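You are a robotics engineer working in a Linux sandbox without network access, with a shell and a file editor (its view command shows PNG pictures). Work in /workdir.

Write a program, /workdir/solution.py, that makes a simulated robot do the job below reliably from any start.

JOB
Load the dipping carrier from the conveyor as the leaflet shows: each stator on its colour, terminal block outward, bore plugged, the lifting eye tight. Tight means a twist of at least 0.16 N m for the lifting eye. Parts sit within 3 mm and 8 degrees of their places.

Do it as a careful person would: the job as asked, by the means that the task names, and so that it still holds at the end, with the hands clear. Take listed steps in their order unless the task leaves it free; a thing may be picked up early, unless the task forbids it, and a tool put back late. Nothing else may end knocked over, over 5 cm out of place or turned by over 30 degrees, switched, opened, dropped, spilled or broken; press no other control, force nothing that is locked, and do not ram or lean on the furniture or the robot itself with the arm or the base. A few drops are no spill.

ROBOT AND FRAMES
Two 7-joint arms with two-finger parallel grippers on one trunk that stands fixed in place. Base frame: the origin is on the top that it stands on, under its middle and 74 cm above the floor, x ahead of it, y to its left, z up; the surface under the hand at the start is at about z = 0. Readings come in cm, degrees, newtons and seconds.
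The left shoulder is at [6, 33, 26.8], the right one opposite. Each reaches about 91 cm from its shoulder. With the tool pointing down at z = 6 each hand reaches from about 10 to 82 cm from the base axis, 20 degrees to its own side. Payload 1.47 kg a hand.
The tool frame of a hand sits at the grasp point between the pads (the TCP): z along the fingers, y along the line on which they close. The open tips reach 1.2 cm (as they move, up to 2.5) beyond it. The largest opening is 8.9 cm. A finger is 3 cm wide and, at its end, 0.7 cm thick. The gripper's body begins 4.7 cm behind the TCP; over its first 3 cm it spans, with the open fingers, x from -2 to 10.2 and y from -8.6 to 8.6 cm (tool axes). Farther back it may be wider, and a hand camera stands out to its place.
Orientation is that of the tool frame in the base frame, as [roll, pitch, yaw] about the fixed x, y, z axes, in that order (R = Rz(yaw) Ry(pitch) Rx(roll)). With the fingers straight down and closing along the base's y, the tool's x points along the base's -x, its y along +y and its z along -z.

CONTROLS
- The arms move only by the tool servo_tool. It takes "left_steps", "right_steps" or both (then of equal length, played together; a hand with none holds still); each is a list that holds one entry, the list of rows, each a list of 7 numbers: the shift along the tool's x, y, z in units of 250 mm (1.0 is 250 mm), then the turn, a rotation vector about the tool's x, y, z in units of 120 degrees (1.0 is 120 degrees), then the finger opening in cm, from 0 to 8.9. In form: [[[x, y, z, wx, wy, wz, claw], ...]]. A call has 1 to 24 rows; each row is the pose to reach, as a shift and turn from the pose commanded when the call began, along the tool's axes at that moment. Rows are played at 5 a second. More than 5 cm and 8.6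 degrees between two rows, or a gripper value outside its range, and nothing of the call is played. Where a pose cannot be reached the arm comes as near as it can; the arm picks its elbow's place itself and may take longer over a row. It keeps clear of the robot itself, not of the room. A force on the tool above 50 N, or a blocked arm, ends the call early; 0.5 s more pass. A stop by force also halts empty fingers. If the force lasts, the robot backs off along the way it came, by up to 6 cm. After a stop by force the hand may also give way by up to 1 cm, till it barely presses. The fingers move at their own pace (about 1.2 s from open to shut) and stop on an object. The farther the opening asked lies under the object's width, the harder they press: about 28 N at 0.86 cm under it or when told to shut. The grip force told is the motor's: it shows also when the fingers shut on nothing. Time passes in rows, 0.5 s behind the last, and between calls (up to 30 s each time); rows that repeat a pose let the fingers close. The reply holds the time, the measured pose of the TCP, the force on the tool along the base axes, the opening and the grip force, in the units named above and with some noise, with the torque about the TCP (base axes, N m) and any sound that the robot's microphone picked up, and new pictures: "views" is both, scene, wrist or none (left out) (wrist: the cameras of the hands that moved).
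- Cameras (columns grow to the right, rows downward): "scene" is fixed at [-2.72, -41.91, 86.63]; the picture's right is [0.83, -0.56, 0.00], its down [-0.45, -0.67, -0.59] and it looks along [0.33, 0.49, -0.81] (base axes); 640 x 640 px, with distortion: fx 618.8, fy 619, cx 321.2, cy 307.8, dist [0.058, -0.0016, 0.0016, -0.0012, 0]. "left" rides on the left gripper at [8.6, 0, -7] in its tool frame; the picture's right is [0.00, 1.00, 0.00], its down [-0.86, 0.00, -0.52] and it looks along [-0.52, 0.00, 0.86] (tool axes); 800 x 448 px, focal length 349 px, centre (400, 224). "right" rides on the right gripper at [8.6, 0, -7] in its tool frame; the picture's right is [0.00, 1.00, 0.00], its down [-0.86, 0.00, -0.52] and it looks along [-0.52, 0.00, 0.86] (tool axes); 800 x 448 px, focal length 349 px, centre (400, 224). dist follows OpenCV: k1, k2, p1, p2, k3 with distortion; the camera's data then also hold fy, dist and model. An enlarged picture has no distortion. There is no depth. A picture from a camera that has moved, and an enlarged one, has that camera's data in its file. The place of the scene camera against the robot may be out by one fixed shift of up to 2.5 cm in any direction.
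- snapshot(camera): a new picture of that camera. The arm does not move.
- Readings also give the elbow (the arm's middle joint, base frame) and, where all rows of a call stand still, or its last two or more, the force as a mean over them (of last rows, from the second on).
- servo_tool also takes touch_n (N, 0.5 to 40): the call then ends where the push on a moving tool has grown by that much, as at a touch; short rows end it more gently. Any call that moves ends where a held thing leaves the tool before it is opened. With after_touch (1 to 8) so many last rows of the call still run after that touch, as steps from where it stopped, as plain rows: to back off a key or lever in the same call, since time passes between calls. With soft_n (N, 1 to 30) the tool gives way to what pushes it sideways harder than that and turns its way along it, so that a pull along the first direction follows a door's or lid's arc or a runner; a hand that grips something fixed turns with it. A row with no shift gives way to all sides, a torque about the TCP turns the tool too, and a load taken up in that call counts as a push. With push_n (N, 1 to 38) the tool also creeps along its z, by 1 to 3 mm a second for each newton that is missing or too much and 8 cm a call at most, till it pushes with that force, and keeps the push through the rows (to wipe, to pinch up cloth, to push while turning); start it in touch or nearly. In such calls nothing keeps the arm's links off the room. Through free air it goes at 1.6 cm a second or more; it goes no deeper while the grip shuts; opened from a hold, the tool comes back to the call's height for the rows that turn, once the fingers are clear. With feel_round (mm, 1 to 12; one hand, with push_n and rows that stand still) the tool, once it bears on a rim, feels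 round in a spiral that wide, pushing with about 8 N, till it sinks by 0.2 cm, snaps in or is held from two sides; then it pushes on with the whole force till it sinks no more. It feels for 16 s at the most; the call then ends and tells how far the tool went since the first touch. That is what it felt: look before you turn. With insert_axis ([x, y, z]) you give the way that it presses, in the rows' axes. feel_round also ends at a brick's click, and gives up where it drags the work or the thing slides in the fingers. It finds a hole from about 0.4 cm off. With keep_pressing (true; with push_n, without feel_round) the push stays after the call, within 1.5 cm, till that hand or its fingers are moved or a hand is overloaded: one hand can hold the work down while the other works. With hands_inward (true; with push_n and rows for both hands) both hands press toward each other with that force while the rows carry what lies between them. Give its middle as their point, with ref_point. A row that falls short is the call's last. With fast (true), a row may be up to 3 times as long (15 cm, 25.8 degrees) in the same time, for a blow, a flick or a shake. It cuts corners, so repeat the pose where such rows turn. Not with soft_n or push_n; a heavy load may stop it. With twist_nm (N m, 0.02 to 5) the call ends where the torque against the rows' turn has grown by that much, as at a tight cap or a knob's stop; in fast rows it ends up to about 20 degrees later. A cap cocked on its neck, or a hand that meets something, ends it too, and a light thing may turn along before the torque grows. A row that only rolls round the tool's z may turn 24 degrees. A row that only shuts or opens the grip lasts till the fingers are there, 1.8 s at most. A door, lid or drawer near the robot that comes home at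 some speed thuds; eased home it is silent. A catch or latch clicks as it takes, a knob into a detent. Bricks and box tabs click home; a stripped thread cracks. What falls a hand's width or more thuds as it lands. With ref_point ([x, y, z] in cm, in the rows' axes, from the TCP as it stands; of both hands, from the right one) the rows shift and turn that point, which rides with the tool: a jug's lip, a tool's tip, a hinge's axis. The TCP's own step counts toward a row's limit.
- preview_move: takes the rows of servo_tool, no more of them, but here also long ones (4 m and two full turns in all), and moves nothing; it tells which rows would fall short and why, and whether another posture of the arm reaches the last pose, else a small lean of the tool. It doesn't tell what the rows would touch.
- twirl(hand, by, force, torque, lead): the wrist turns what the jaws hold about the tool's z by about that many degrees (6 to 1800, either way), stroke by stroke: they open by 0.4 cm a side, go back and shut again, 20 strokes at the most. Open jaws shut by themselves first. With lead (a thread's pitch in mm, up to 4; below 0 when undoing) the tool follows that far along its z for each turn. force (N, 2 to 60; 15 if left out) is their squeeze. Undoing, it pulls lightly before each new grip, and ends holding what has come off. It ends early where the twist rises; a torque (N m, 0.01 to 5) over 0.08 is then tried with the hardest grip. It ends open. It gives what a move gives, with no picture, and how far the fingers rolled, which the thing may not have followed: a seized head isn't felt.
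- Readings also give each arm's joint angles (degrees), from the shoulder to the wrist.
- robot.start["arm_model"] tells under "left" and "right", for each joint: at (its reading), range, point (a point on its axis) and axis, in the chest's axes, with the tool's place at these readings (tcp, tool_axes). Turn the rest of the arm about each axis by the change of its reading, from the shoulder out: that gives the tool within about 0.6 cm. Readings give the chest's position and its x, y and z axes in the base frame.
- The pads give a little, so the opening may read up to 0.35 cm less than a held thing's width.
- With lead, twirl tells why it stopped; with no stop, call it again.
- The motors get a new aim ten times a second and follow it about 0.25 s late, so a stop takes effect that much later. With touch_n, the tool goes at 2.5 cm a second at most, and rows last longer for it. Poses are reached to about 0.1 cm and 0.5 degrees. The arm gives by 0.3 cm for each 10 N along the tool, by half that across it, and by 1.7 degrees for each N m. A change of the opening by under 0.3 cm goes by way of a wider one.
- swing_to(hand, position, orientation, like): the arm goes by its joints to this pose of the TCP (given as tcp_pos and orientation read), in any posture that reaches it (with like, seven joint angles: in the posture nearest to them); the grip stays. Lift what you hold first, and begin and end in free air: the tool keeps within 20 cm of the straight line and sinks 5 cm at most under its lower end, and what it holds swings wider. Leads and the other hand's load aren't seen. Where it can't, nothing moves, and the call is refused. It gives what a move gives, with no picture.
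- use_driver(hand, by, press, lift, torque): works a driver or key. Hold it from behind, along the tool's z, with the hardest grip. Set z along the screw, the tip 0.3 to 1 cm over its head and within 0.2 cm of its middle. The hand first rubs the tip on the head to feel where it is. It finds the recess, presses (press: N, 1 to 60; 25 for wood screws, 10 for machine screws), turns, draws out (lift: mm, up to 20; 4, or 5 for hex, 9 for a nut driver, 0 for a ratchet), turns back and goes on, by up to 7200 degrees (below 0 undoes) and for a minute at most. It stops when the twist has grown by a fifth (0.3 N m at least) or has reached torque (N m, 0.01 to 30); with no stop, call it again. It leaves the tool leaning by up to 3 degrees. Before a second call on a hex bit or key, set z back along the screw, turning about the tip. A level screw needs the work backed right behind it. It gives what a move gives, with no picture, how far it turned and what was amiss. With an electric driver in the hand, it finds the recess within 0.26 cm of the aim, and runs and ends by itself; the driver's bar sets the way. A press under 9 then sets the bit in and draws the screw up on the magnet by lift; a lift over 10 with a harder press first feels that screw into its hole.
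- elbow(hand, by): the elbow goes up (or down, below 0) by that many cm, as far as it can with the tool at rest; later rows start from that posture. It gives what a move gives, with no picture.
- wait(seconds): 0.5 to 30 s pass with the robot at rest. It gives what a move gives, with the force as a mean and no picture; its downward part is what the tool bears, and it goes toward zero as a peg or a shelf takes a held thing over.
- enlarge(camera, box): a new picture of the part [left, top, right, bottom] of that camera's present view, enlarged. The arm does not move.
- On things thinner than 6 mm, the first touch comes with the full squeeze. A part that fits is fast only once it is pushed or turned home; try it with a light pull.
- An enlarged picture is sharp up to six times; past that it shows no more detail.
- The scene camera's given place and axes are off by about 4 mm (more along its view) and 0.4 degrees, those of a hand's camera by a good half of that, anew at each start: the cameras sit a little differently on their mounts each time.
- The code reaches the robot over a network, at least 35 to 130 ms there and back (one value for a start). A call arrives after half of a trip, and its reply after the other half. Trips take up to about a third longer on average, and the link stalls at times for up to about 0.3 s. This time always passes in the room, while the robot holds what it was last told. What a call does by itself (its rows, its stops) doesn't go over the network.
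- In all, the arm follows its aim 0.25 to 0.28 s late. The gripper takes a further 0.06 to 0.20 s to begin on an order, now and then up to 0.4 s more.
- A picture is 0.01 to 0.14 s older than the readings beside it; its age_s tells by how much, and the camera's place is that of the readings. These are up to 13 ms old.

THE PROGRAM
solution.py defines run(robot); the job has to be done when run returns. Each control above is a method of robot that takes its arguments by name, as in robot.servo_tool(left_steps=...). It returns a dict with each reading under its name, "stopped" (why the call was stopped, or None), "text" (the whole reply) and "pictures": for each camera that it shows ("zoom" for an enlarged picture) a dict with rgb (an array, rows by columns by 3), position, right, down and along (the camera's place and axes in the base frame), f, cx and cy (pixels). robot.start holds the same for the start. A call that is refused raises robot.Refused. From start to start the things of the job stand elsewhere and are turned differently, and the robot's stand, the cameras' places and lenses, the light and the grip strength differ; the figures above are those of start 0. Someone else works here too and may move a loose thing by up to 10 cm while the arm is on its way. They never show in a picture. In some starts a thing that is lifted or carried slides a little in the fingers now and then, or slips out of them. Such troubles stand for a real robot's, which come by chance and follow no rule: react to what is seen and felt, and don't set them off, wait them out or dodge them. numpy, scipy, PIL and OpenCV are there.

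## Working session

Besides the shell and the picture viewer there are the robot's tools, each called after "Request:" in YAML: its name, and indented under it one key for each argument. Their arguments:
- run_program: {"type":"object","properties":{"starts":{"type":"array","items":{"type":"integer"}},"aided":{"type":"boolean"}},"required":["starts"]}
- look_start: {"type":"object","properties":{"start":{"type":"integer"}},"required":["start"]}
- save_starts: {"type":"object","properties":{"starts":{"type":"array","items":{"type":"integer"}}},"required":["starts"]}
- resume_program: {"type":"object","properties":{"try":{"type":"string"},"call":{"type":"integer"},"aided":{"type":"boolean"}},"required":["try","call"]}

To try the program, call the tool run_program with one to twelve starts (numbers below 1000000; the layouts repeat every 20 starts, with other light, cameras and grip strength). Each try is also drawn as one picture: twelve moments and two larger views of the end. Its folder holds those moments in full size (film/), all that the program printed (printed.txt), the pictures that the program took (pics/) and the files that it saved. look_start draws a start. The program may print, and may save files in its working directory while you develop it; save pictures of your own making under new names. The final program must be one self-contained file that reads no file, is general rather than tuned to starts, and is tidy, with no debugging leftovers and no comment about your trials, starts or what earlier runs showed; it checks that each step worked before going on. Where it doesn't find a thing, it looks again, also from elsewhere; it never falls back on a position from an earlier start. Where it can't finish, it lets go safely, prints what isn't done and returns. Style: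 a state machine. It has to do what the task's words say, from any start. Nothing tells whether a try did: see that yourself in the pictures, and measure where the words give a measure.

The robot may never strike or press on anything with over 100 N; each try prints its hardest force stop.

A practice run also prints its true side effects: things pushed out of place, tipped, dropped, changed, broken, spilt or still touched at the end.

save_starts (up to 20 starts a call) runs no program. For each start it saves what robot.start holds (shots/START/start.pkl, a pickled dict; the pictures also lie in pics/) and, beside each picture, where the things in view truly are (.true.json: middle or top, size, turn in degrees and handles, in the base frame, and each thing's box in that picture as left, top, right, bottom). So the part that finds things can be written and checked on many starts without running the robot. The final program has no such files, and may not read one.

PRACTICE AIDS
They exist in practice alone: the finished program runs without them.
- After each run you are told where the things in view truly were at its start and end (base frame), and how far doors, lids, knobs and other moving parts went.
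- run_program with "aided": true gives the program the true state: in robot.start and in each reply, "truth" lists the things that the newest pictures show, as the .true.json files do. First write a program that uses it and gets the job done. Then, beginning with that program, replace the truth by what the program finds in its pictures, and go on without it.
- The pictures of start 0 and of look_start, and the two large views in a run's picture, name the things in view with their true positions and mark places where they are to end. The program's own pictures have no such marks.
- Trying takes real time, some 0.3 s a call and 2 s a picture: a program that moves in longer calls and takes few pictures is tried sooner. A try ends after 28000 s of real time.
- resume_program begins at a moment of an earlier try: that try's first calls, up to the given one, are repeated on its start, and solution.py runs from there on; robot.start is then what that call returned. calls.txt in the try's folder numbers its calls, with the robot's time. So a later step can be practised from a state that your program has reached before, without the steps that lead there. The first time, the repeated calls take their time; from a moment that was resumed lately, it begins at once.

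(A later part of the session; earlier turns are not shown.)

```bash
cd /workdir && cat src/b_models.py && cat src/c_vision.py
```

```text
# ---------------------------------------------------------------- shapes
# A solid gives its signed distance, points on its surface, and its outline as wires:
# rows of (point, direction, radius), where radius 0 is a sharp edge and any other
# radius one flank of a round bar.

UP = np.array([0.0, 0.0, 1.0])


def wire(points, directions, radius=0.0):
    rows = np.column_stack([points, np.broadcast_to(directions, points.shape)])
    flanks = (radius, -radius) if radius else (0.0,)
    return np.vstack([np.column_stack([rows, np.full(len(rows), r)]) for r in flanks])


def round_about(radius, spacing):
    return toward(steps(0, 360, min(90, np.degrees(spacing / radius))))


class Solid:
    def __init__(self, colour=None, place=np.eye(4), outlined=True):
        self.colour, self.place, self.outlined = colour, place, outlined
        self.inverse = invert(place)


class Tube(Solid):
    def __init__(self, radius, low, high, bore=0.0, **looks):
        super().__init__(**looks)
        self.radius, self.low, self.high, self.bore = radius, low, high, bore

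    def distance(self, points):
        r, z = np.hypot(points[..., 0], points[..., 1]), points[..., 2]
        side = np.maximum(r - self.radius, self.bore - r) if self.bore else r - self.radius
        return np.maximum(side, np.maximum(self.low - z, z - self.high))

    def surface(self, spacing):
        rings = [(self.radius, z) for z in steps(self.low, self.high, spacing)]
        rings += [(r, z) for r in steps(self.bore, self.radius, spacing)
                  for z in (self.low, self.high)]
        return np.vstack([r * round_about(r, spacing) + z * UP for r, z in rings])

    def outline(self, spacing):
        out = round_about(self.radius, spacing)
        rims = [wire(self.radius * out + z * UP, np.cross(UP, out)) for z in (self.low, self.high)]
        if self.high - self.low < 1.0:
            return rims[1]
        axis = steps(self.low, self.high, spacing)[:, None] * UP
        return np.vstack(rims + [wire(axis, UP, self.radius)])


class Ring(Solid):
    def __init__(self, radius, thickness, **looks):
        super().__init__(**looks)
        self.radius, self.half = radius, thickness / 2

    def distance(self, points):
        r = np.hypot(points[..., 0], points[..., 1])
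        return np.hypot(r - self.radius, points[..., 2]) - self.half

    def surface(self, spacing):
        out = round_about(self.radius, spacing)
        return np.vstack([(self.radius + r) * out + z * UP
                          for r, z, _ in self.half * toward(steps(0, 360, 60))])

    def outline(self, spacing):
        out = round_about(self.radius, spacing)
        return wire(self.radius * out, np.cross(UP, out), self.half)


class Box(Solid):
    def __init__(self, corner, opposite, **looks):
        super().__init__(**looks)
        self.low, self.high = np.minimum(corner, opposite), np.maximum(corner, opposite)

    def distance(self, points):
        beyond = np.maximum(self.low - points, points - self.high)
        return length(np.maximum(beyond, 0)) + np.minimum(beyond.max(-1), 0)

    def lattice(self, spacing, filled):
        return grid(*[steps(low, high, spacing) if axis in filled else (low, high)
                      for axis, (low, high) in enumerate(zip(self.low, self.high))])

    def surface(self, spacing):
        return np.vstack([self.lattice(spacing, face) for face in ((0, 1), (0, 2), (1, 2))])

    def outline(self, spacing):
        return np.vstack([wire(self.lattice(spacing, [k]), np.eye(3)[k]) for k in range(3)])


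class Shape:
    """Solids that make up one thing. Its origin is under its middle when it stands."""
    RAY = np.cumsum(np.linspace(0.12, 0.6, 22))
    SIDES = unit(np.random.default_rng(0).normal(size=(160, 3)))

    def __init__(self, solids, spacing):
        self.solids, self.spacing = solids, spacing
        wires = [(s.place, s.outline(0.7 * spacing)) for s in solids if s.outlined]
        wires = np.vstack([np.column_stack([transform(place, w[:, :3]), rotate(place, w[:, 3:6]),
                                            w[:, 6]]) for place, w in wires])
        self.wires = wires[(wires[:, 6] != 0) | (self.distance(wires[:, :3]) > -0.02)]
        patches = [transform(s.place, s.surface(spacing)) for s in solids]
        patches = [points[self.distance(points) > -0.02] for points in patches]
        self.points = np.vstack(patches + [self.wires[self.wires[:, 6] == 0, :3]])
        painted = [(point, s.colour) for s, patch in zip(solids, patches) if s.colour
                   for point in patch]
        self.spots = np.reshape([point for point, _ in painted], (-1, 3))
        self.colours = np.array([COLOURS.index(colour) for _, colour in painted], int)
        self.middle = (self.points.min(0) + self.points.max(0)) / 2
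        self.reach = length(self.points - self.middle).max()

    def distance(self, points):
        return np.min([s.distance(transform(s.inverse, points)) for s in self.solids], 0)

    def contour(self, eye):
        """The outline's points as seen from `eye` (one place or a stack of them)."""
        centre, along, radius = self.wires[:, :3], self.wires[:, 3:6], self.wires[:, 6:]
        sight = eye[..., None, :] - centre
        sight = sight - along * dot(sight, along)[..., None]
        near = radius ** 2 / np.maximum(dot(sight, sight)[..., None], radius ** 2 + 1e-9)
        return centre + near * sight + radius * np.sqrt(1 - near) * unit(np.cross(along, sight))

    def exposed(self, points, eye):
        rays = points[:, None] + unit(eye - points)[:, None] * self.RAY[:, None]
        return self.distance(rays).min(1) > -0.02

    @cached_property
    def exposure(self):
        """Which outline points and which coloured spots show from each of SIDES."""
        eyes = self.middle + (15 + 2 * self.reach) * self.SIDES
        return (np.array([self.exposed(self.contour(eye), eye) for eye in eyes]),
                np.array([self.exposed(self.spots, eye) for eye in eyes]))


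COLOURS = [*SEATS, 'copper', 'brass', 'white']


def seat_place(colour):
    return frame(SEAT_RADIUS * toward(SEATS[colour]) + PLATE_TOP * UP, (0, 0, SEATS[colour]))


def pins(place):
    return [Tube(0.28, 0, PIN_HEIGHT, place=place @ frame(3.04 * toward(angle)), outlined=False)
            for angle in (45, 135, 225, 315)]


def stator_shape(colour):
    return Shape([Tube(2.65, 0.85, 4.05, bore=1.52),
                  Tube(2.7, 2.55, 4.1, bore=2.3, colour=colour),
                  Ring(2.02, 0.76, colour='copper', place=frame((0, 0, 4.52))),
                  Ring(2.02, 0.76, colour='copper', place=frame((0, 0, 0.4))),
                  Box((1.7, -1.02, 4.95), (2.52, 1.02, 6.08), colour=colour)], 0.7)


def plug_shape():
    return Shape([Tube(1.45, 0, 5.0, colour='white'), Tube(0.8, 5.0, 7.15, colour='white')], 0.55)


def eye_shape():
    return Shape([Tube(1.3, 0, 1.4, colour='brass'),
                  Ring(1.7, 0.9, colour='brass', place=frame((0, 0, 3.35), (90, 0, 0)))], 0.5)


def carrier_shape():
    solids = [Tube(11.45, 0, PLATE_TOP - 0.01), Tube(0.7, 1.0, POST_TOP),
              Tube(0.4, POST_TOP, STUD_TOP, outlined=False)]
    for colour in SEATS:
        solids += [Tube(3.33, -0.1, 0, colour=colour, place=seat_place(colour))]
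        solids += pins(seat_place(colour))
    return Shape(solids, 1.0)


def leaflet_shape():
    """The leaning card and its prop; the origin is the middle of its front edge."""
    return Shape([Box((0, -21, -0.1), (30, 21, 0), colour='white', place=frame(turn=(0, -62, 0))),
                  Box((13, -21, 0), (19, 21, 21), outlined=False)], 2.0)


def conveyor_shape(places):
    """The conveyor along its own x, with the pins of pallets at the given places."""
    solids = [Box((min(places) - 8.2, -5.3, 0), (max(places) + 16, 5.3, PALLET_TOP + 0.4))]
    for x in places:
        solids += pins(frame((x, 0, PALLET_TOP)))
    return Shape(solids, 0.9)


def trunk_shape():
    """The robot's own fixed parts: the arms' feet and columns, and the mast."""
    solids = [Tube(5.8, 0, 11), Box((-13, -3.2, 11), (5.5, 3.2, 15)), Box((-6, -2, 15), (0, 2, 60))]
    for x, y in SHOULDERS.values():
        place = frame((x, y, 0))
        solids += [Tube(6.4, 0, 1, place=place), Tube(4.6, 1, 32, place=place)]
    return Shape(solids, 1.2)


def tip_reach(opening):
    """How far the finger tips stand beyond the TCP."""
    return np.sqrt(5.2 ** 2 - (opening / 2 - 1) ** 2) - 2.68


@lru_cache(maxsize=None)
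def gripper_shape(opening):
    tip = tip_reach(opening)
    solids = [Box((-2.1, -4.2, -8), (2.1, 4.2, -4.7)), Box((-3.4, -5.0, -16), (3.4, 5.0, -8)),
              Box((-5.7, -2, -12.5), (-3, 2, -8.7)), Box((7.3, -1.4, -10.4), (10.8, 1.4, -6.9)),
              Box((3, -0.7, -14), (8, 0.7, -9.5)), Box((-4.8, -4.8, -29), (4.8, 4.8, -16))]
    for side in (-1, 1):
        y = side * opening / 2
        solids += [Box((-1.55, y, tip - 4.2), (1.55, y + 0.7 * side, tip)),
                   Box((-1.3, y, tip - 4.5), (1.3, y + 1.4 * side, tip - 1.4)),
                   Box((-1.9, y, tip - 6.5), (1.9, y + 2.0 * side, tip - 4.2)),
                   Box((-1.9, y, -9), (1.9, y + 4.2 * side, tip - 5.4))]
    return Shape(solids, 1.5)


# ---------------------------------------------------------------- seeing

HUES = {'blue': (224, 14), 'red': (358, 7), 'green': (131, 22), 'yellow': (45, 7),
        'copper': (19, 8), 'brass': (40, 10)}
TABLE_TINT = np.array([0.94, 0.99, 1.07])
CAMERA_MOUNT = frame(CAMERA_PLACE, (0, -CAMERA_PITCH, 0)) @ frame(turn=(0, 0, 90))
RANDOM = np.random.default_rng(1)

Match = namedtuple('Match', 'pose colour edges seen')


def ramp(values, low, high):
    return np.clip((values - low) / (high - low), 0, 1)


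class View:
    """One picture of a hand camera."""

    def __init__(self, picture, camera, opening):
        self.rgb, self.camera = picture['rgb'], camera
        self.focal = picture['f']
        self.centre = np.array([picture['cx'], picture['cy']]) - 0.5
        axes = np.column_stack([picture[key] for key in ('right', 'down', 'along')])
        self.given = frame(picture['position'], turn_of(axes))
        self.gripper = gripper_shape(round(opening, 1))
        self.fields = {}

    @property
    def pose(self):
        return self.camera.bias @ self.given @ self.camera.mount

    def pixels(self, points):
        """Pixels of points that are given in the camera's frame."""
        return points[..., :2] / np.maximum(points[..., 2:], 0.1) * self.focal + self.centre

    def lookup(self, pixels):
        """Rows and columns of the pixels, and whether the room shows there."""
        height, width = self.clear.shape
        columns = np.clip(pixels[..., 0] + 0.5, 0, width - 1).astype(int)
        rows = np.clip(pixels[..., 1] + 0.5, 0, height - 1).astype(int)
        return rows, columns, self.clear[rows, columns]

    def shows(self, points):
        return self.lookup(self.pixels(transform(invert(self.pose), points)))[2]

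    @cached_property
    def clear(self):
        """The picture without its border and the fingers."""
        mask = np.zeros(self.rgb.shape[:2], np.uint8)
        mask[3:-3, 3:-3] = 1
        from_tool = invert(CAMERA_MOUNT @ self.camera.mount)
        for box in self.gripper.solids[-8:]:
            corners = self.pixels(transform(from_tool, box.lattice(1, [])))
            cv2.fillConvexPoly(mask, cv2.convexHull(corners.round().astype(np.int32)), 0)
        return cv2.erode(mask, np.ones((3, 3), np.uint8)) > 0

    @cached_property
    def image(self):
        """The picture with its cast removed and the table's brightness at 1."""
        image = cv2.GaussianBlur(self.rgb.astype(np.float32), (0, 0), 0.7)
        dull = image[::4, ::4].reshape(-1, 3)
        dull = dull[(dull.min(1) > np.maximum(45, 0.6 * dull.max(1))) & (dull.max(1) < 240)]
        if len(dull) < 100:
            return image / 100
        level = np.percentile(dull.mean(1), 35)
        table = dull[dull.mean(1) < 1.25 * level]
        tint = np.median(table / table.mean(1, keepdims=True), 0)
        return (image * TABLE_TINT / (tint * level)).astype(np.float32)

    @cached_property
    def likeness(self):
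        """How much each pixel looks like each of COLOURS, from 0 to 1."""
        hue, saturation, value = cv2.split(cv2.cvtColor(self.image, cv2.COLOR_RGB2HSV))
        vivid = ramp(saturation, 0.2, 0.36) * ramp(value, 0.15, 0.3)
        maps = [vivid * np.exp(-0.5 * (wrap(hue - middle) / spread) ** 2)
                for middle, spread in HUES.values()]
        warmth = np.log((self.image[..., 0] + 0.01) / (self.image[..., 2] + 0.01))
        maps.append(ramp(warmth, -0.08, -0.02) * ramp(saturation, 0.25, 0.15)
                    * ramp(value, 0.4, 0.8))
        return np.dstack(maps).astype(np.float16)

    def edge_field(self, blur):
        """Edge strength from 0 to 1 at twice the edge's direction, as complex numbers."""
        level = int(np.clip(np.round(np.log2(max(blur, 0.5))), -1, 3))
        if not self.fields:
            dx, dy = (cv2.Sobel(self.image, cv2.CV_32F, *d) / 8 for d in ((1, 0), (0, 1)))
            xx, yy, xy = dot(dx, dx), dot(dy, dy), dot(dx, dy)
            self.fields[-1] = np.dstack([yy - xx, -2 * xy]) / (xx + yy + 0.045 ** 2)[..., None]
        if level not in self.fields:
            gain = 1.4 ** level
            self.fields[level] = gain * cv2.GaussianBlur(self.fields[-1], (0, 0), 2 ** level)
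        return self.fields[level].view(np.complex64)[..., 0]

    def trace(self, shape, poses):
        """The camera's place in the shape's frame, its outline, and that in the picture."""
        relative = invert(self.pose) @ poses
        eye = invert(relative)[..., :3, 3]
        contour = shape.contour(eye)
        pixels = self.pixels(transform(relative, contour))
        ahead = self.pixels(transform(relative, contour + 0.05 * shape.wires[:, 3:6]))
        return eye, contour, pixels, unit(ahead - pixels)

    def unhidden(self, shape, pose, points, others):
        """Which of the shape's points neither it nor the other things hide."""
        eye = self.pose[:3, 3]
        free = shape.exposed(points, transform(invert(pose), eye)[0])
        points = transform(pose, points)
        rays = unit(eye - points)
        for other in others:
            offset = other.middle - points
            near = np.flatnonzero(free & (length(np.cross(offset, rays)) < other.shape.reach))
            if len(near):
                far = min(length(offset).max() + other.shape.reach, length(eye - points).min())
                path = points[near, None] + rays[near, None] * steps(0.1, far, 0.25)[:, None]
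                free[near] = other.distance(path).min(1) > 0
        return free

    def agreement(self, shape, poses, blur, others=None):
        """For a stack of poses: the colours' and the edges' agreement, and the share seen."""
        eyes, contour, pixels, along = self.trace(shape, poses)
        sides = ((eyes - shape.middle) @ Shape.SIDES.T).argmax(1)
        outline_shown, spots_shown = (table[sides] for table in shape.exposure)
        whole = np.maximum(outline_shown.sum(1), 1)
        if others is not None:
            outline_shown = self.unhidden(shape, poses[0], contour[0], others)[None]
            spots_shown = self.unhidden(shape, poses[0], shape.spots, others)[None]
        rows, columns, clear = self.lookup(pixels)
        field = self.edge_field(blur * self.focal / length(eyes - shape.middle).mean())
        support = (field[rows, columns] * (along[..., 0] - 1j * along[..., 1]) ** 2).real
        counted = outline_shown & clear
        edges = (support * counted).sum(1) / (counted.sum(1) + 2)
        seen = np.minimum(counted.sum(1) / whole, 1)
        spots = transform(invert(self.pose) @ poses, shape.spots)
        rows, columns, clear = self.lookup(self.pixels(spots))
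        counted = spots_shown & clear
        likeness = self.likeness[rows, columns, shape.colours].astype(np.float32)
        return (likeness * counted).sum(1) / (counted.sum(1) + 2), edges, seen

    def nearest_edges(self, shape, pose, window, others):
        """Outline points, the picture's edges within `window` cm of them, and their normals."""
        eye, contour, pixels, along = self.trace(shape, pose)
        keep = self.lookup(pixels)[2] & self.unhidden(shape, pose, contour, others)
        contour, pixels, normals = contour[keep], pixels[keep], along[keep, ::-1] * (1, -1)
        if not len(contour):
            return contour, pixels, normals
        window = max(2.0, window * self.focal / length(eye - shape.middle))
        offsets = np.arange(-window - 1.5, window + 1.6, 0.25)
        lines = (pixels[:, None] + normals[:, None] * offsets[:, None]).astype(np.float32)
        profile = cv2.remap(self.image, lines, None, cv2.INTER_CUBIC,
                            borderMode=cv2.BORDER_REPLICATE)
        slope = length(profile[:, 6:] - profile[:, :-6])
        inner, offsets = slope[:, 1:-1], offsets[4:-4]
        peaks = (inner >= slope[:, :-2]) & (inner > slope[:, 2:]) & (inner > 0.06)
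        peaks &= self.lookup(lines[:, 4:-4])[2]
        worth = peaks * np.sqrt(inner) * np.exp(-(offsets / window) ** 2)
        found = worth.max(1) > 0
        pixels = pixels + normals * offsets[worth.argmax(1), None]
        return contour[found], pixels[found], normals[found]


def nudged(poses, shape, changes, axes):
    """Poses shifted and turned about the shape's middle, along the axes of a frame."""
    changes = np.asarray(changes)
    middle = transform(poses, shape.middle)[..., 0, :]
    shift, turn = rotate(axes, changes[..., :3]), rotate(axes, changes[..., 3:])
    return frame(middle + shift, turn) @ frame(-middle) @ poses


def agreement(views, shape, poses, blur, others=None):
    colour, edges, seen = np.swapaxes([v.agreement(shape, poses, blur, others) for v in views], 0, 1)
    weights = seen / (seen.sum(0) + 0.05)
    return (colour * weights).sum(0), (edges * weights).sum(0), seen.sum(0)


def assess(views, shape, pose, others):
    return Match(pose, *(value[0] for value in agreement(views, shape, pose[None], 0, others)))


def evolve(views, shape, poses, spread, axes=np.eye(4), rounds=6, count=200):
    """Random search from the given poses for the one that agrees best with the views."""
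    for k in range(rounds + 1):
        scale = 0.12 ** (k / rounds)
        colour, edges, seen = agreement(views, shape, poses, 0.35 * np.sqrt(scale))
        best = poses[np.argsort(-(colour + edges) * ramp(seen, 0, 0.3))[:round(2 + 18 * scale)]]
        parents = best[RANDOM.integers(len(best), size=count)]
        changes = RANDOM.normal(size=(count, 6)) * scale * spread
        poses = np.vstack([best, nudged(parents, shape, changes, axes)])
    return poses[0]


def fit_edges(views, shape, pose, spread, others, axes=np.eye(4), camera=None):
    """Refine a pose on the pictures' edges; with `camera`, that camera's mount as well."""
    scales = np.concatenate([spread, [0.3 if camera else 0] * 6])
    free = np.flatnonzero(scales)
    for window, noise in ((0.35, 2.0), (0.2, 1.0), (0.1, 0.6), (0.1, 0.5)):
        pairs = [(view, *view.nearest_edges(shape, pose, window, others)) for view in views]

        def misfit(values):
            change = np.bincount(free, values, 12) * scales
            moved = nudged(pose, shape, change[:6], axes)
            errors = [0.5 * values]
            for view, points, pixels, normals in pairs:
                relative = invert(view.pose @ frame(change[6:9], change[9:])) @ moved
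                errors.append(dot(view.pixels(transform(relative, points)) - pixels, normals))
            return np.concatenate(errors)

        values = least_squares(misfit, np.zeros(len(free)), loss='cauchy', f_scale=noise,
                               max_nfev=12, ftol=1e-4).x
        best = np.bincount(free, values, 12) * scales
        pose = nudged(pose, shape, best[:6], axes)
        if camera:
            camera.mount = camera.mount @ frame(best[6:9], best[9:])
    return pose


def blobs(views, colour, size, heights, low, high):
    """Places within a rectangle where the views agree on a patch of a colour, best first."""
    cell = 0.6
    axes = steps(low[0], high[0], cell), steps(low[1], high[1], cell), heights
    points = grid(*axes)
    total, count = np.zeros((2, len(points)))
    for view in views:
        rows, columns, clear = view.lookup(view.pixels(transform(invert(view.pose), points)))
        total += clear * view.likeness[rows, columns, COLOURS.index(colour)]
        count += clear
    share = (total / (count + 0.5)).reshape([len(axis) for axis in axes]) ** 2
    near, wide = (ndimage.gaussian_filter(share, np.array([1, 1, 0]) * k * size / cell)
                  for k in (0.4, 1.0))
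    response = near - 0.8 * wide
    span = round(1.5 * size / cell)
    peaks = response == ndimage.maximum_filter(response, (span, span, 2 * len(heights)))
    peaks = np.flatnonzero(peaks & (response > max(0.004, 0.12 * response.max())))
    return points[peaks[np.argsort(-response.ravel()[peaks])]]


class Camera:
    """What must be put on a hand camera's given pose to get its true one."""

    def __init__(self):
        self.bias, self.mount = np.eye(4), np.eye(4)
        self.pairs = []

    def note(self, view, tool):
        """Bring the given poses into line with the tool's readings."""
        self.pairs.append((view.given @ invert(CAMERA_MOUNT), tool))
        turn = frame(turn=np.mean([turn_of(b @ invert(a)) for a, b in self.pairs], 0))
        self.bias = shifted(turn, np.median([(b - turn @ a)[:3, 3] for a, b in self.pairs], 0))


class Thing:
    def __init__(self, name, kind, shape, pose=None):
        self.name, self.kind, self.shape, self.pose = name, kind, shape, pose
        self.seat = None

    @property
    def middle(self):
        return transform(self.pose, self.shape.middle)[0]

    @property
    def points(self):
        return transform(self.pose, self.shape.points)

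    def distance(self, points):
        return self.shape.distance(transform(invert(self.pose), points))
```

```bash
cd /workdir && cat dev/lib0.py && cat dev/off.py && cat dev/t1.py && cat dev/aided1.py
```

```text
import numpy as np, cv2, pickle
from scipy.spatial.transform import Rotation as Rot
from PIL import Image
np.set_printoptions(precision=3,suppress=True)
SH={'left':np.array([6,33.]),'right':np.array([6,-33.])}
def rpy(o): return Rot.from_euler('xyz',o,degrees=True).as_matrix()
def down(yaw,tilt=0,roll=0):
    c,s=np.cos(np.radians(yaw)),np.sin(np.radians(yaw))
    R=np.array([[c,s,0],[s,-c,0],[0,0,-1.]])
    return R@Rot.from_rotvec([roll,tilt,0],degrees=True).as_matrix()
def split(R):
    q=Rot.from_matrix(down(0).T@R).as_quat(); yaw=-np.degrees(2*np.arctan2(q[2],q[3]))
    l=Rot.from_matrix(down(yaw).T@R).as_rotvec(degrees=True); return yaw,l[1],l[0]
def wrap(a): return (a+180)%360-180
def azi(h,p): d=np.array(p[:2])-SH[h]; return np.degrees(np.arctan2(d[1],d[0]))
class B:
    def __init__(s,robot):
        s.r=robot; s.last=robot.start; s.claw={h:robot.start[h+'_grip_width'] for h in('left','right')}; s.n=0
        for h in s.claw: s.claw[h]=8.9 if s.claw[h]>8.7 else (s.claw[h] if robot.start[h+'_gripper_force']<3 else 0)
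    def pose(s,h): return np.array(s.last[h+'_tcp_pos']),rpy(s.last[h+'_orientation'])
    def par(s,h):
        p,R=s.pose(h); y,t,r=split(R); ref=azi(h,p)+s.last[h+'_joint angles'][6]*(1 if h=='left' else -1)
        return np.array([*p,ref+wrap(y-ref),t,r])
    def rows(s,h,p=None,yaw=None,tilt=None,roll=0,step=4,hold=0,astep=8):
        a=s.par(h); b=a.copy(); p0,R0=s.pose(h)
        if p is not None: b[:3]=p
        if yaw is not None: b[3]=azi(h,b)+wrap(yaw-azi(h,b)); b[4]=0; b[5]=roll
        if tilt is not None: b[4]=tilt; b[5]=roll
        n=max(1,int(np.ceil(max(np.linalg.norm((b-a)[:3])/step,np.linalg.norm((b-a)[3:])/astep))))
        rows=[]
        for i in range(1,n+1):
            q=a+(b-a)*i/n
            rows.append([float(x) for x in [*(R0.T@(q[:3]-p0)/25),*(Rot.from_matrix(R0.T@down(*q[3:])).as_rotvec(degrees=True)/120),s.claw[h]]])
        return rows+[rows[-1]]*hold
    def move(s,h,p=None,yaw=None,tilt=None,roll=0,claw=None,step=4,hold=0,astep=8,**kw):
        if claw is not None: s.claw[h]=claw
        for _ in range(8):
            rows=s.rows(h,p,yaw,tilt,roll,step,hold,astep)
            s.last=s.r.servo_tool(**{h+'_steps':[rows[:21]]},**kw)
            if s.last['stopped']: print('STOP',s.last['stopped'])
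            if len(rows)<=21 or s.last['stopped']: break
        if p is not None and np.linalg.norm(s.pose(h)[0]-p)>.5: print('short',h,p,s.par(h),s.last[h+'_joint angles'])
        return s.last
    def grip(s,h,w):
        s.claw[h]=w; s.last=s.r.servo_tool(**{h+'_steps':[[[0,0,0,0,0,0,w]]*3]}); return s.last
    def st(s,h,tag=''):
        l=s.last; print(tag,'t',l['clock'],s.par(h),'F',l.get(h+'_mean force',l[h+'_force']),'M',l[h+'_moment'],'w',l[h+'_grip_width'],l[h+'_gripper_force'],[x for x in l['text'].split('\n') if not x.startswith(('left','right','chest','clock'))])
    def look(s,h,T,d,yaw,tilt,row=170):
        R=down(yaw,tilt); ray=np.array([-.516,0,.8565])+np.array([-.8565,0,-.516])*(row-224)/348.6; ray/=np.linalg.norm(ray)
        p=np.array(T)-R@(ray*d+np.array([8.6,0,-7])); s.move(h,p,yaw,tilt,hold=3); return p
    def snap(s,c,name):
        r=s.r.snapshot(camera=c); p=r['pictures'][c]; s.save(p,name,r); return p
    def zoom(s,c,box,name):
        r=s.r.enlarge(camera=c,box=box); p=r['pictures']['zoom']; s.save(p,name,r); return p
    def save(s,p,name,r):
        Image.fromarray(p['rgb']).save(name+'.png'); q={k:v for k,v in p.items() if k!='rgb'}; q['reply']={k:v for k,v in r.items() if k!='pictures'}; q['last']={k:v for k,v in s.last.items() if k!='pictures'}; pickle.dump(q,open(name+'.pkl','wb')); s.truth=r.get('truth')
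    def tr(s,c='scene'):
        s.truth=s.r.snapshot(camera=c)['truth']; return s.truth
    def find(s,n): return [t for t in s.truth if n in t['name']]
    def fine(s,h,p,yaw,tilt=0,**kw):
        s.move(h,p,yaw,tilt,hold=2,**kw); s.move(h,p,yaw,tilt,hold=2)
import glob,time,pickle,sys
from PIL import Image
exec(''.join(open(f).read() for f in sorted(glob.glob('/workdir/src/[abc]_*.py'))))
np.set_printoptions(precision=2,suppress=True,linewidth=170)
def loadv(f,cams):
    p=pickle.load(open(f+'.pkl','rb')); p['rgb']=np.array(Image.open(f+'.png').convert('RGB')); r=p['last']
    h=min(('left','right'),key=lambda h:np.linalg.norm(p['position']-r[h+'_tcp_pos']))
    v=View(p,cams[h],r[h+'_grip_width']); v.tool=frame(r[h+'_tcp_pos'],Rotation.from_euler('xyz',r[h+'_orientation'],degrees=True).as_rotvec(degrees=True)); cams[h].note(v,v.tool); v.truth=p['reply'].get('truth'); return v
def draw(v,items,scale=2,crop=None):
    im=cv2.resize(v.rgb,None,fx=scale,fy=scale,interpolation=cv2.INTER_CUBIC)
    for s,T in items:
        eye,c,px,al=v.trace(s,T); ok=v.unhidden(s,T,c,[])&v.lookup(px)[2]
        for q in px[ok]: cv2.circle(im,tuple(((q+.5)*scale-.5).round().astype(int).tolist()),1,(255,0,255),-1)
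    if crop:
        c=(v.pixels(transform(invert(v.pose)@T,s.middle))[0]*scale).astype(int); im=np.pad(im,((crop,crop),(crop,crop),(0,0))); c=np.clip(c,0,[800*scale,448*scale]); im=im[c[1]:c[1]+2*crop,c[0]:c[0]+2*crop]
    return im
def desc(T): return f"({T[0,3]:.2f},{T[1,3]:.2f},{T[2,3]:.2f}) yaw {bearing(T[:3,0]):.1f} tilt {tilt_of(T):.1f}"
def dm(m): return desc(m.pose)+f" c{m.colour:.2f} e{m.edges:.2f} s{m.seen:.1f}"
S={c:stator_shape(c) for c in SEATS};S['plug']=plug_shape();S['eye']=eye_shape();S['carrier']=carrier_shape();S['leaflet']=leaflet_shape()
from off import *
for D in sorted(glob.glob('../runs/009_*'))[int(sys.argv[1]):int(sys.argv[2])]:
    cams={'left':Camera(),'right':Camera()}; V={f.split('/')[-1][:-4]:loadv(f[:-4],cams) for f in sorted(glob.glob(D+'/*.pkl'))}
    TR={(t['name'],tuple(t['centre'])):t for v in V.values() for t in v.truth}
    t0=time.time()
    s=S['carrier']; P=[]
    for col in SEATS:
        for b in blobs([V['l0']],col,6,[.7],(0,-40),(60,45))[:3]:
            P+=[standing(*b,y)@invert(seat_place(col)) for y in range(0,360,10)]
    sp=np.array([.8,.8,0,0,0,6]); T=evolve([V['l0']],s,np.array(P),sp); T=fit_edges([V['l0']],s,T,sp,[]); print(D,dm(assess([V['l0']],s,T,[])),time.time()-t0)
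    for h in cams:
        vs=[V[h[0]+f'c{i}'] for i in range(4)]
        for k in range(2): T=fit_edges(vs,s,T,sp,[],camera=cams[h])
        print(h,dm(assess(vs,s,T,[])),cams[h].mount[:3,3],turn_of(cams[h].mount),cams[h].bias[:3,3],turn_of(cams[h].bias),time.time()-t0)
    A=list(V.values())
    for k,col,size,z0,zc,n in [('plug','white',3,0,3.6,7),('eye','brass',3,0,3,3),('blue','blue',5,6.3,10,1),('yellow','yellow',5,6.3,10,1)]:
        s=S[k]; B=blobs(A,col,size,[zc],(-10,-60),(70,75))
        for b in B[:n]:
            vs=sorted([v for v in A if v.shows(b)[0]],key=lambda v:length(v.pose[:3,3]-b))[:4]
            P=np.array([standing(b[0],b[1],z0,y) for y in range(0,360,10)]); sp=np.array([.6,.6,0,0,0,0 if k=='plug' else 20])
            T=evolve(vs,s,P,sp,count=100); T=fit_edges(vs,s,T,sp,[]); m=assess(vs,s,T,[])
            t=min([t for t in TR.values() if k in t['name']],key=lambda t:length(np.array(t['centre'][:2])-T[:2,3]))
            print('  ',k,len(B),dm(m),T[:2,3]-t['centre'][:2],t['yaw'],f'{time.time()-t0:.1f}')
import numpy as np, cv2, pickle
from scipy.spatial.transform import Rotation as Rot
from PIL import Image
np.set_printoptions(precision=3,suppress=True)
SH={'left':np.array([6,33.]),'right':np.array([6,-33.])}
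def rpy(o): return Rot.from_euler('xyz',o,degrees=True).as_matrix()
def down(yaw,tilt=0,roll=0):
    c,s=np.cos(np.radians(yaw)),np.sin(np.radians(yaw))
    R=np.array([[c,s,0],[s,-c,0],[0,0,-1.]])
    return R@Rot.from_rotvec([roll,tilt,0],degrees=True).as_matrix()
def split(R):
    q=Rot.from_matrix(down(0).T@R).as_quat(); yaw=-np.degrees(2*np.arctan2(q[2],q[3]))
    l=Rot.from_matrix(down(yaw).T@R).as_rotvec(degrees=True); return yaw,l[1],l[0]
def wrap(a): return (a+180)%360-180
def azi(h,p): d=np.array(p[:2])-SH[h]; return np.degrees(np.arctan2(d[1],d[0]))
class B:
    def __init__(s,robot):
        s.r=robot; s.last=robot.start; s.claw={h:robot.start[h+'_grip_width'] for h in('left','right')}; s.n=0
        for h in s.claw: s.claw[h]=8.9 if s.claw[h]>8.7 else (s.claw[h] if robot.start[h+'_gripper_force']<3 else 0)
    def pose(s,h): return np.array(s.last[h+'_tcp_pos']),rpy(s.last[h+'_orientation'])
    def par(s,h):
        p,R=s.pose(h); y,t,r=split(R); ref=azi(h,p)+s.last[h+'_joint angles'][6]*(1 if h=='left' else -1)
        return np.array([*p,ref+wrap(y-ref),t,r])
    def rows(s,h,p=None,yaw=None,tilt=None,roll=0,step=4,hold=0,astep=8):
        a=s.par(h); b=a.copy(); p0,R0=s.pose(h)
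        if p is not None: b[:3]=p
        if yaw is not None: b[3]=azi(h,b)+wrap(yaw-azi(h,b)); b[4]=0; b[5]=roll
        if tilt is not None: b[4]=tilt; b[5]=roll
        n=max(1,int(np.ceil(max(np.linalg.norm((b-a)[:3])/step,np.linalg.norm((b-a)[3:])/astep))))
        rows=[]
        for i in range(1,n+1):
            q=a+(b-a)*i/n
            rows.append([float(x) for x in [*(R0.T@(q[:3]-p0)/25),*(Rot.from_matrix(R0.T@down(*q[3:])).as_rotvec(degrees=True)/120),s.claw[h]]])
        return rows+[rows[-1]]*hold
    def move(s,h,p=None,yaw=None,tilt=None,roll=0,claw=None,step=4,hold=0,astep=8,**kw):
        if claw is not None: s.claw[h]=claw
        for _ in range(8):
            rows=s.rows(h,p,yaw,tilt,roll,step,hold,astep)
            s.last=s.r.servo_tool(**{h+'_steps':[rows[:21]]},**kw)
            if s.last['stopped']: print('STOP',s.last['stopped'])
            if len(rows)<=21 or s.last['stopped']: break
        if p is not None and np.linalg.norm(s.pose(h)[0]-p)>.5: print('short',h,p,s.par(h),s.last[h+'_joint angles'])
        return s.last
    def grip(s,h,w):
        s.claw[h]=w; s.last=s.r.servo_tool(**{h+'_steps':[[[0,0,0,0,0,0,w]]*3]}); return s.last
    def st(s,h,tag=''):
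        l=s.last; print(tag,'t',l['clock'],s.par(h),'F',l.get(h+'_mean force',l[h+'_force']),'M',l[h+'_moment'],'w',l[h+'_grip_width'],l[h+'_gripper_force'],[x for x in l['text'].split('\n') if not x.startswith(('left','right','chest','clock'))])
    def look(s,h,T,d,yaw,tilt,row=170):
        R=down(yaw,tilt); ray=np.array([-.516,0,.8565])+np.array([-.8565,0,-.516])*(row-224)/348.6; ray/=np.linalg.norm(ray)
        p=np.array(T)-R@(ray*d+np.array([8.6,0,-7])); s.move(h,p,yaw,tilt,hold=3); return p
    def snap(s,c,name):
        r=s.r.snapshot(camera=c); p=r['pictures'][c]; s.save(p,name,r); return p
    def zoom(s,c,box,name):
        r=s.r.enlarge(camera=c,box=box); p=r['pictures']['zoom']; s.save(p,name,r); return p
    def save(s,p,name,r):
        Image.fromarray(p['rgb']).save(name+'.png'); q={k:v for k,v in p.items() if k!='rgb'}; q['reply']={k:v for k,v in r.items() if k!='pictures'}; q['last']={k:v for k,v in s.last.items() if k!='pictures'}; pickle.dump(q,open(name+'.pkl','wb')); s.truth=r.get('truth')
    def tr(s,c='scene'):
        s.truth=s.r.snapshot(camera=c)['truth']; return s.truth
    def find(s,n): return [t for t in s.truth if n in t['name']]
    def fine(s,h,p,yaw,tilt=0,**kw):
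        s.move(h,p,yaw,tilt,hold=2,**kw); s.move(h,p,yaw,tilt,hold=2)
SEAT={'blue':-45,'red':135,'green':45,'yellow':-135}
def run(robot):
    b=B(robot); L='left'; R='right'; b.truth=robot.start['truth']; T0=b.truth
    C=np.array(b.find('carrier')[0]['centre'][:2])
    b.move(R,[30,-45,32],90)
    b.move(L,[35,19,30])
    for col,a in SEAT.items():
        t=[t for t in T0 if col in t['name']][0]; P=np.array(t['centre'][:2]); Q=C+6.8*np.array([np.cos(np.radians(a)),np.sin(np.radians(a))])
        ph=min((0,180),key=lambda f:max(abs(wrap(t['yaw']+f-azi(L,P))),abs(wrap(a+f-azi(L,Q)))))
        y=t['yaw']+ph
        b.fine(L,[*P,17],y,claw=7.2); b.snap(L,col+'_pre')
        b.move(L,[*P,10.3],y,step=1.5,hold=2); b.st(L,'at')
        b.grip(L,4.0); b.st(L,'grip'); b.snap(L,col+'_grip')
        b.move(L,[*P,19],y,step=1.5,hold=3); b.st(L,'up')
        b.move(L,[*Q,19],a+ph,hold=2)
        b.fine(L,[*Q,8],a+ph); b.st(L,'over'); b.snap(L,col+'_over'); print(b.find(col))
        b.move(L,[*Q,4.3],a+ph,step=.3,touch_n=8); b.st(L,'down')
        b.grip(L,7); b.st(L,'open')
        b.move(L,[*Q,19],a+ph,hold=2); b.snap(L,col+'_done'); print(b.find(col))
    b.move(L,[30,45,30],0)
    for (col,a),t in zip(SEAT.items(),[t for t in T0 if 'plug' in t['name']]):
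        P=np.array(t['centre'][:2]); Q=C+6.8*np.array([np.cos(np.radians(a)),np.sin(np.radians(a))])
        y=min((a,a+180),key=lambda f:abs(wrap(f-azi(R,Q))))
        y0=azi(R,P)
        b.move(R,[*P,20],y0,claw=4); b.fine(R,[*P,12],y0); b.snap(R,col+'_ppre')
        b.move(R,[*P,7.95],y0,step=1.5,hold=2); b.grip(R,0.5); b.st(R,'grip'); b.snap(R,col+'_pgrip')
        b.move(R,[*P,20],y0,step=2,hold=3); b.st(R,'up')
        b.move(R,[*Q,20],y); b.fine(R,[*Q,15.6],y); b.snap(R,col+'_pover')
        b.move(R,[*Q,8.3],y,step=.4,touch_n=6); b.st(R,'down')
        b.grip(R,2.6); b.move(R,[*Q,20],y,hold=2); b.snap(R,col+'_pdone'); print([(t['centre'],t['tilt']) for t in b.find('plug')])
    t=[t for t in T0 if 'eye' in t['name']][0]; P=np.array(t['centre'][:2]); y0=min((t['yaw'],t['yaw']+180),key=lambda f:abs(wrap(f-azi(R,P))))
    b.move(R,[*P,20],y0,claw=4); b.fine(R,[*P,10],y0); b.snap(R,'e_pre')
    b.move(R,[*P,4.3],y0,step=1.5,hold=2); b.grip(R,0); b.st(R,'grip'); b.snap(R,'e_grip')
    b.move(R,[*P,20],y0,step=2,hold=3); b.st(R,'up')
    y=azi(R,C)+90
    b.move(R,[*C,20],y); b.fine(R,[*C,15.2],y); b.snap(R,'e_over'); print(b.find('eye'))
    b.move(R,[*C,13],y,step=.2,touch_n=5); b.st(R,'down'); b.snap(R,'e_on'); print(b.find('eye'))
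```

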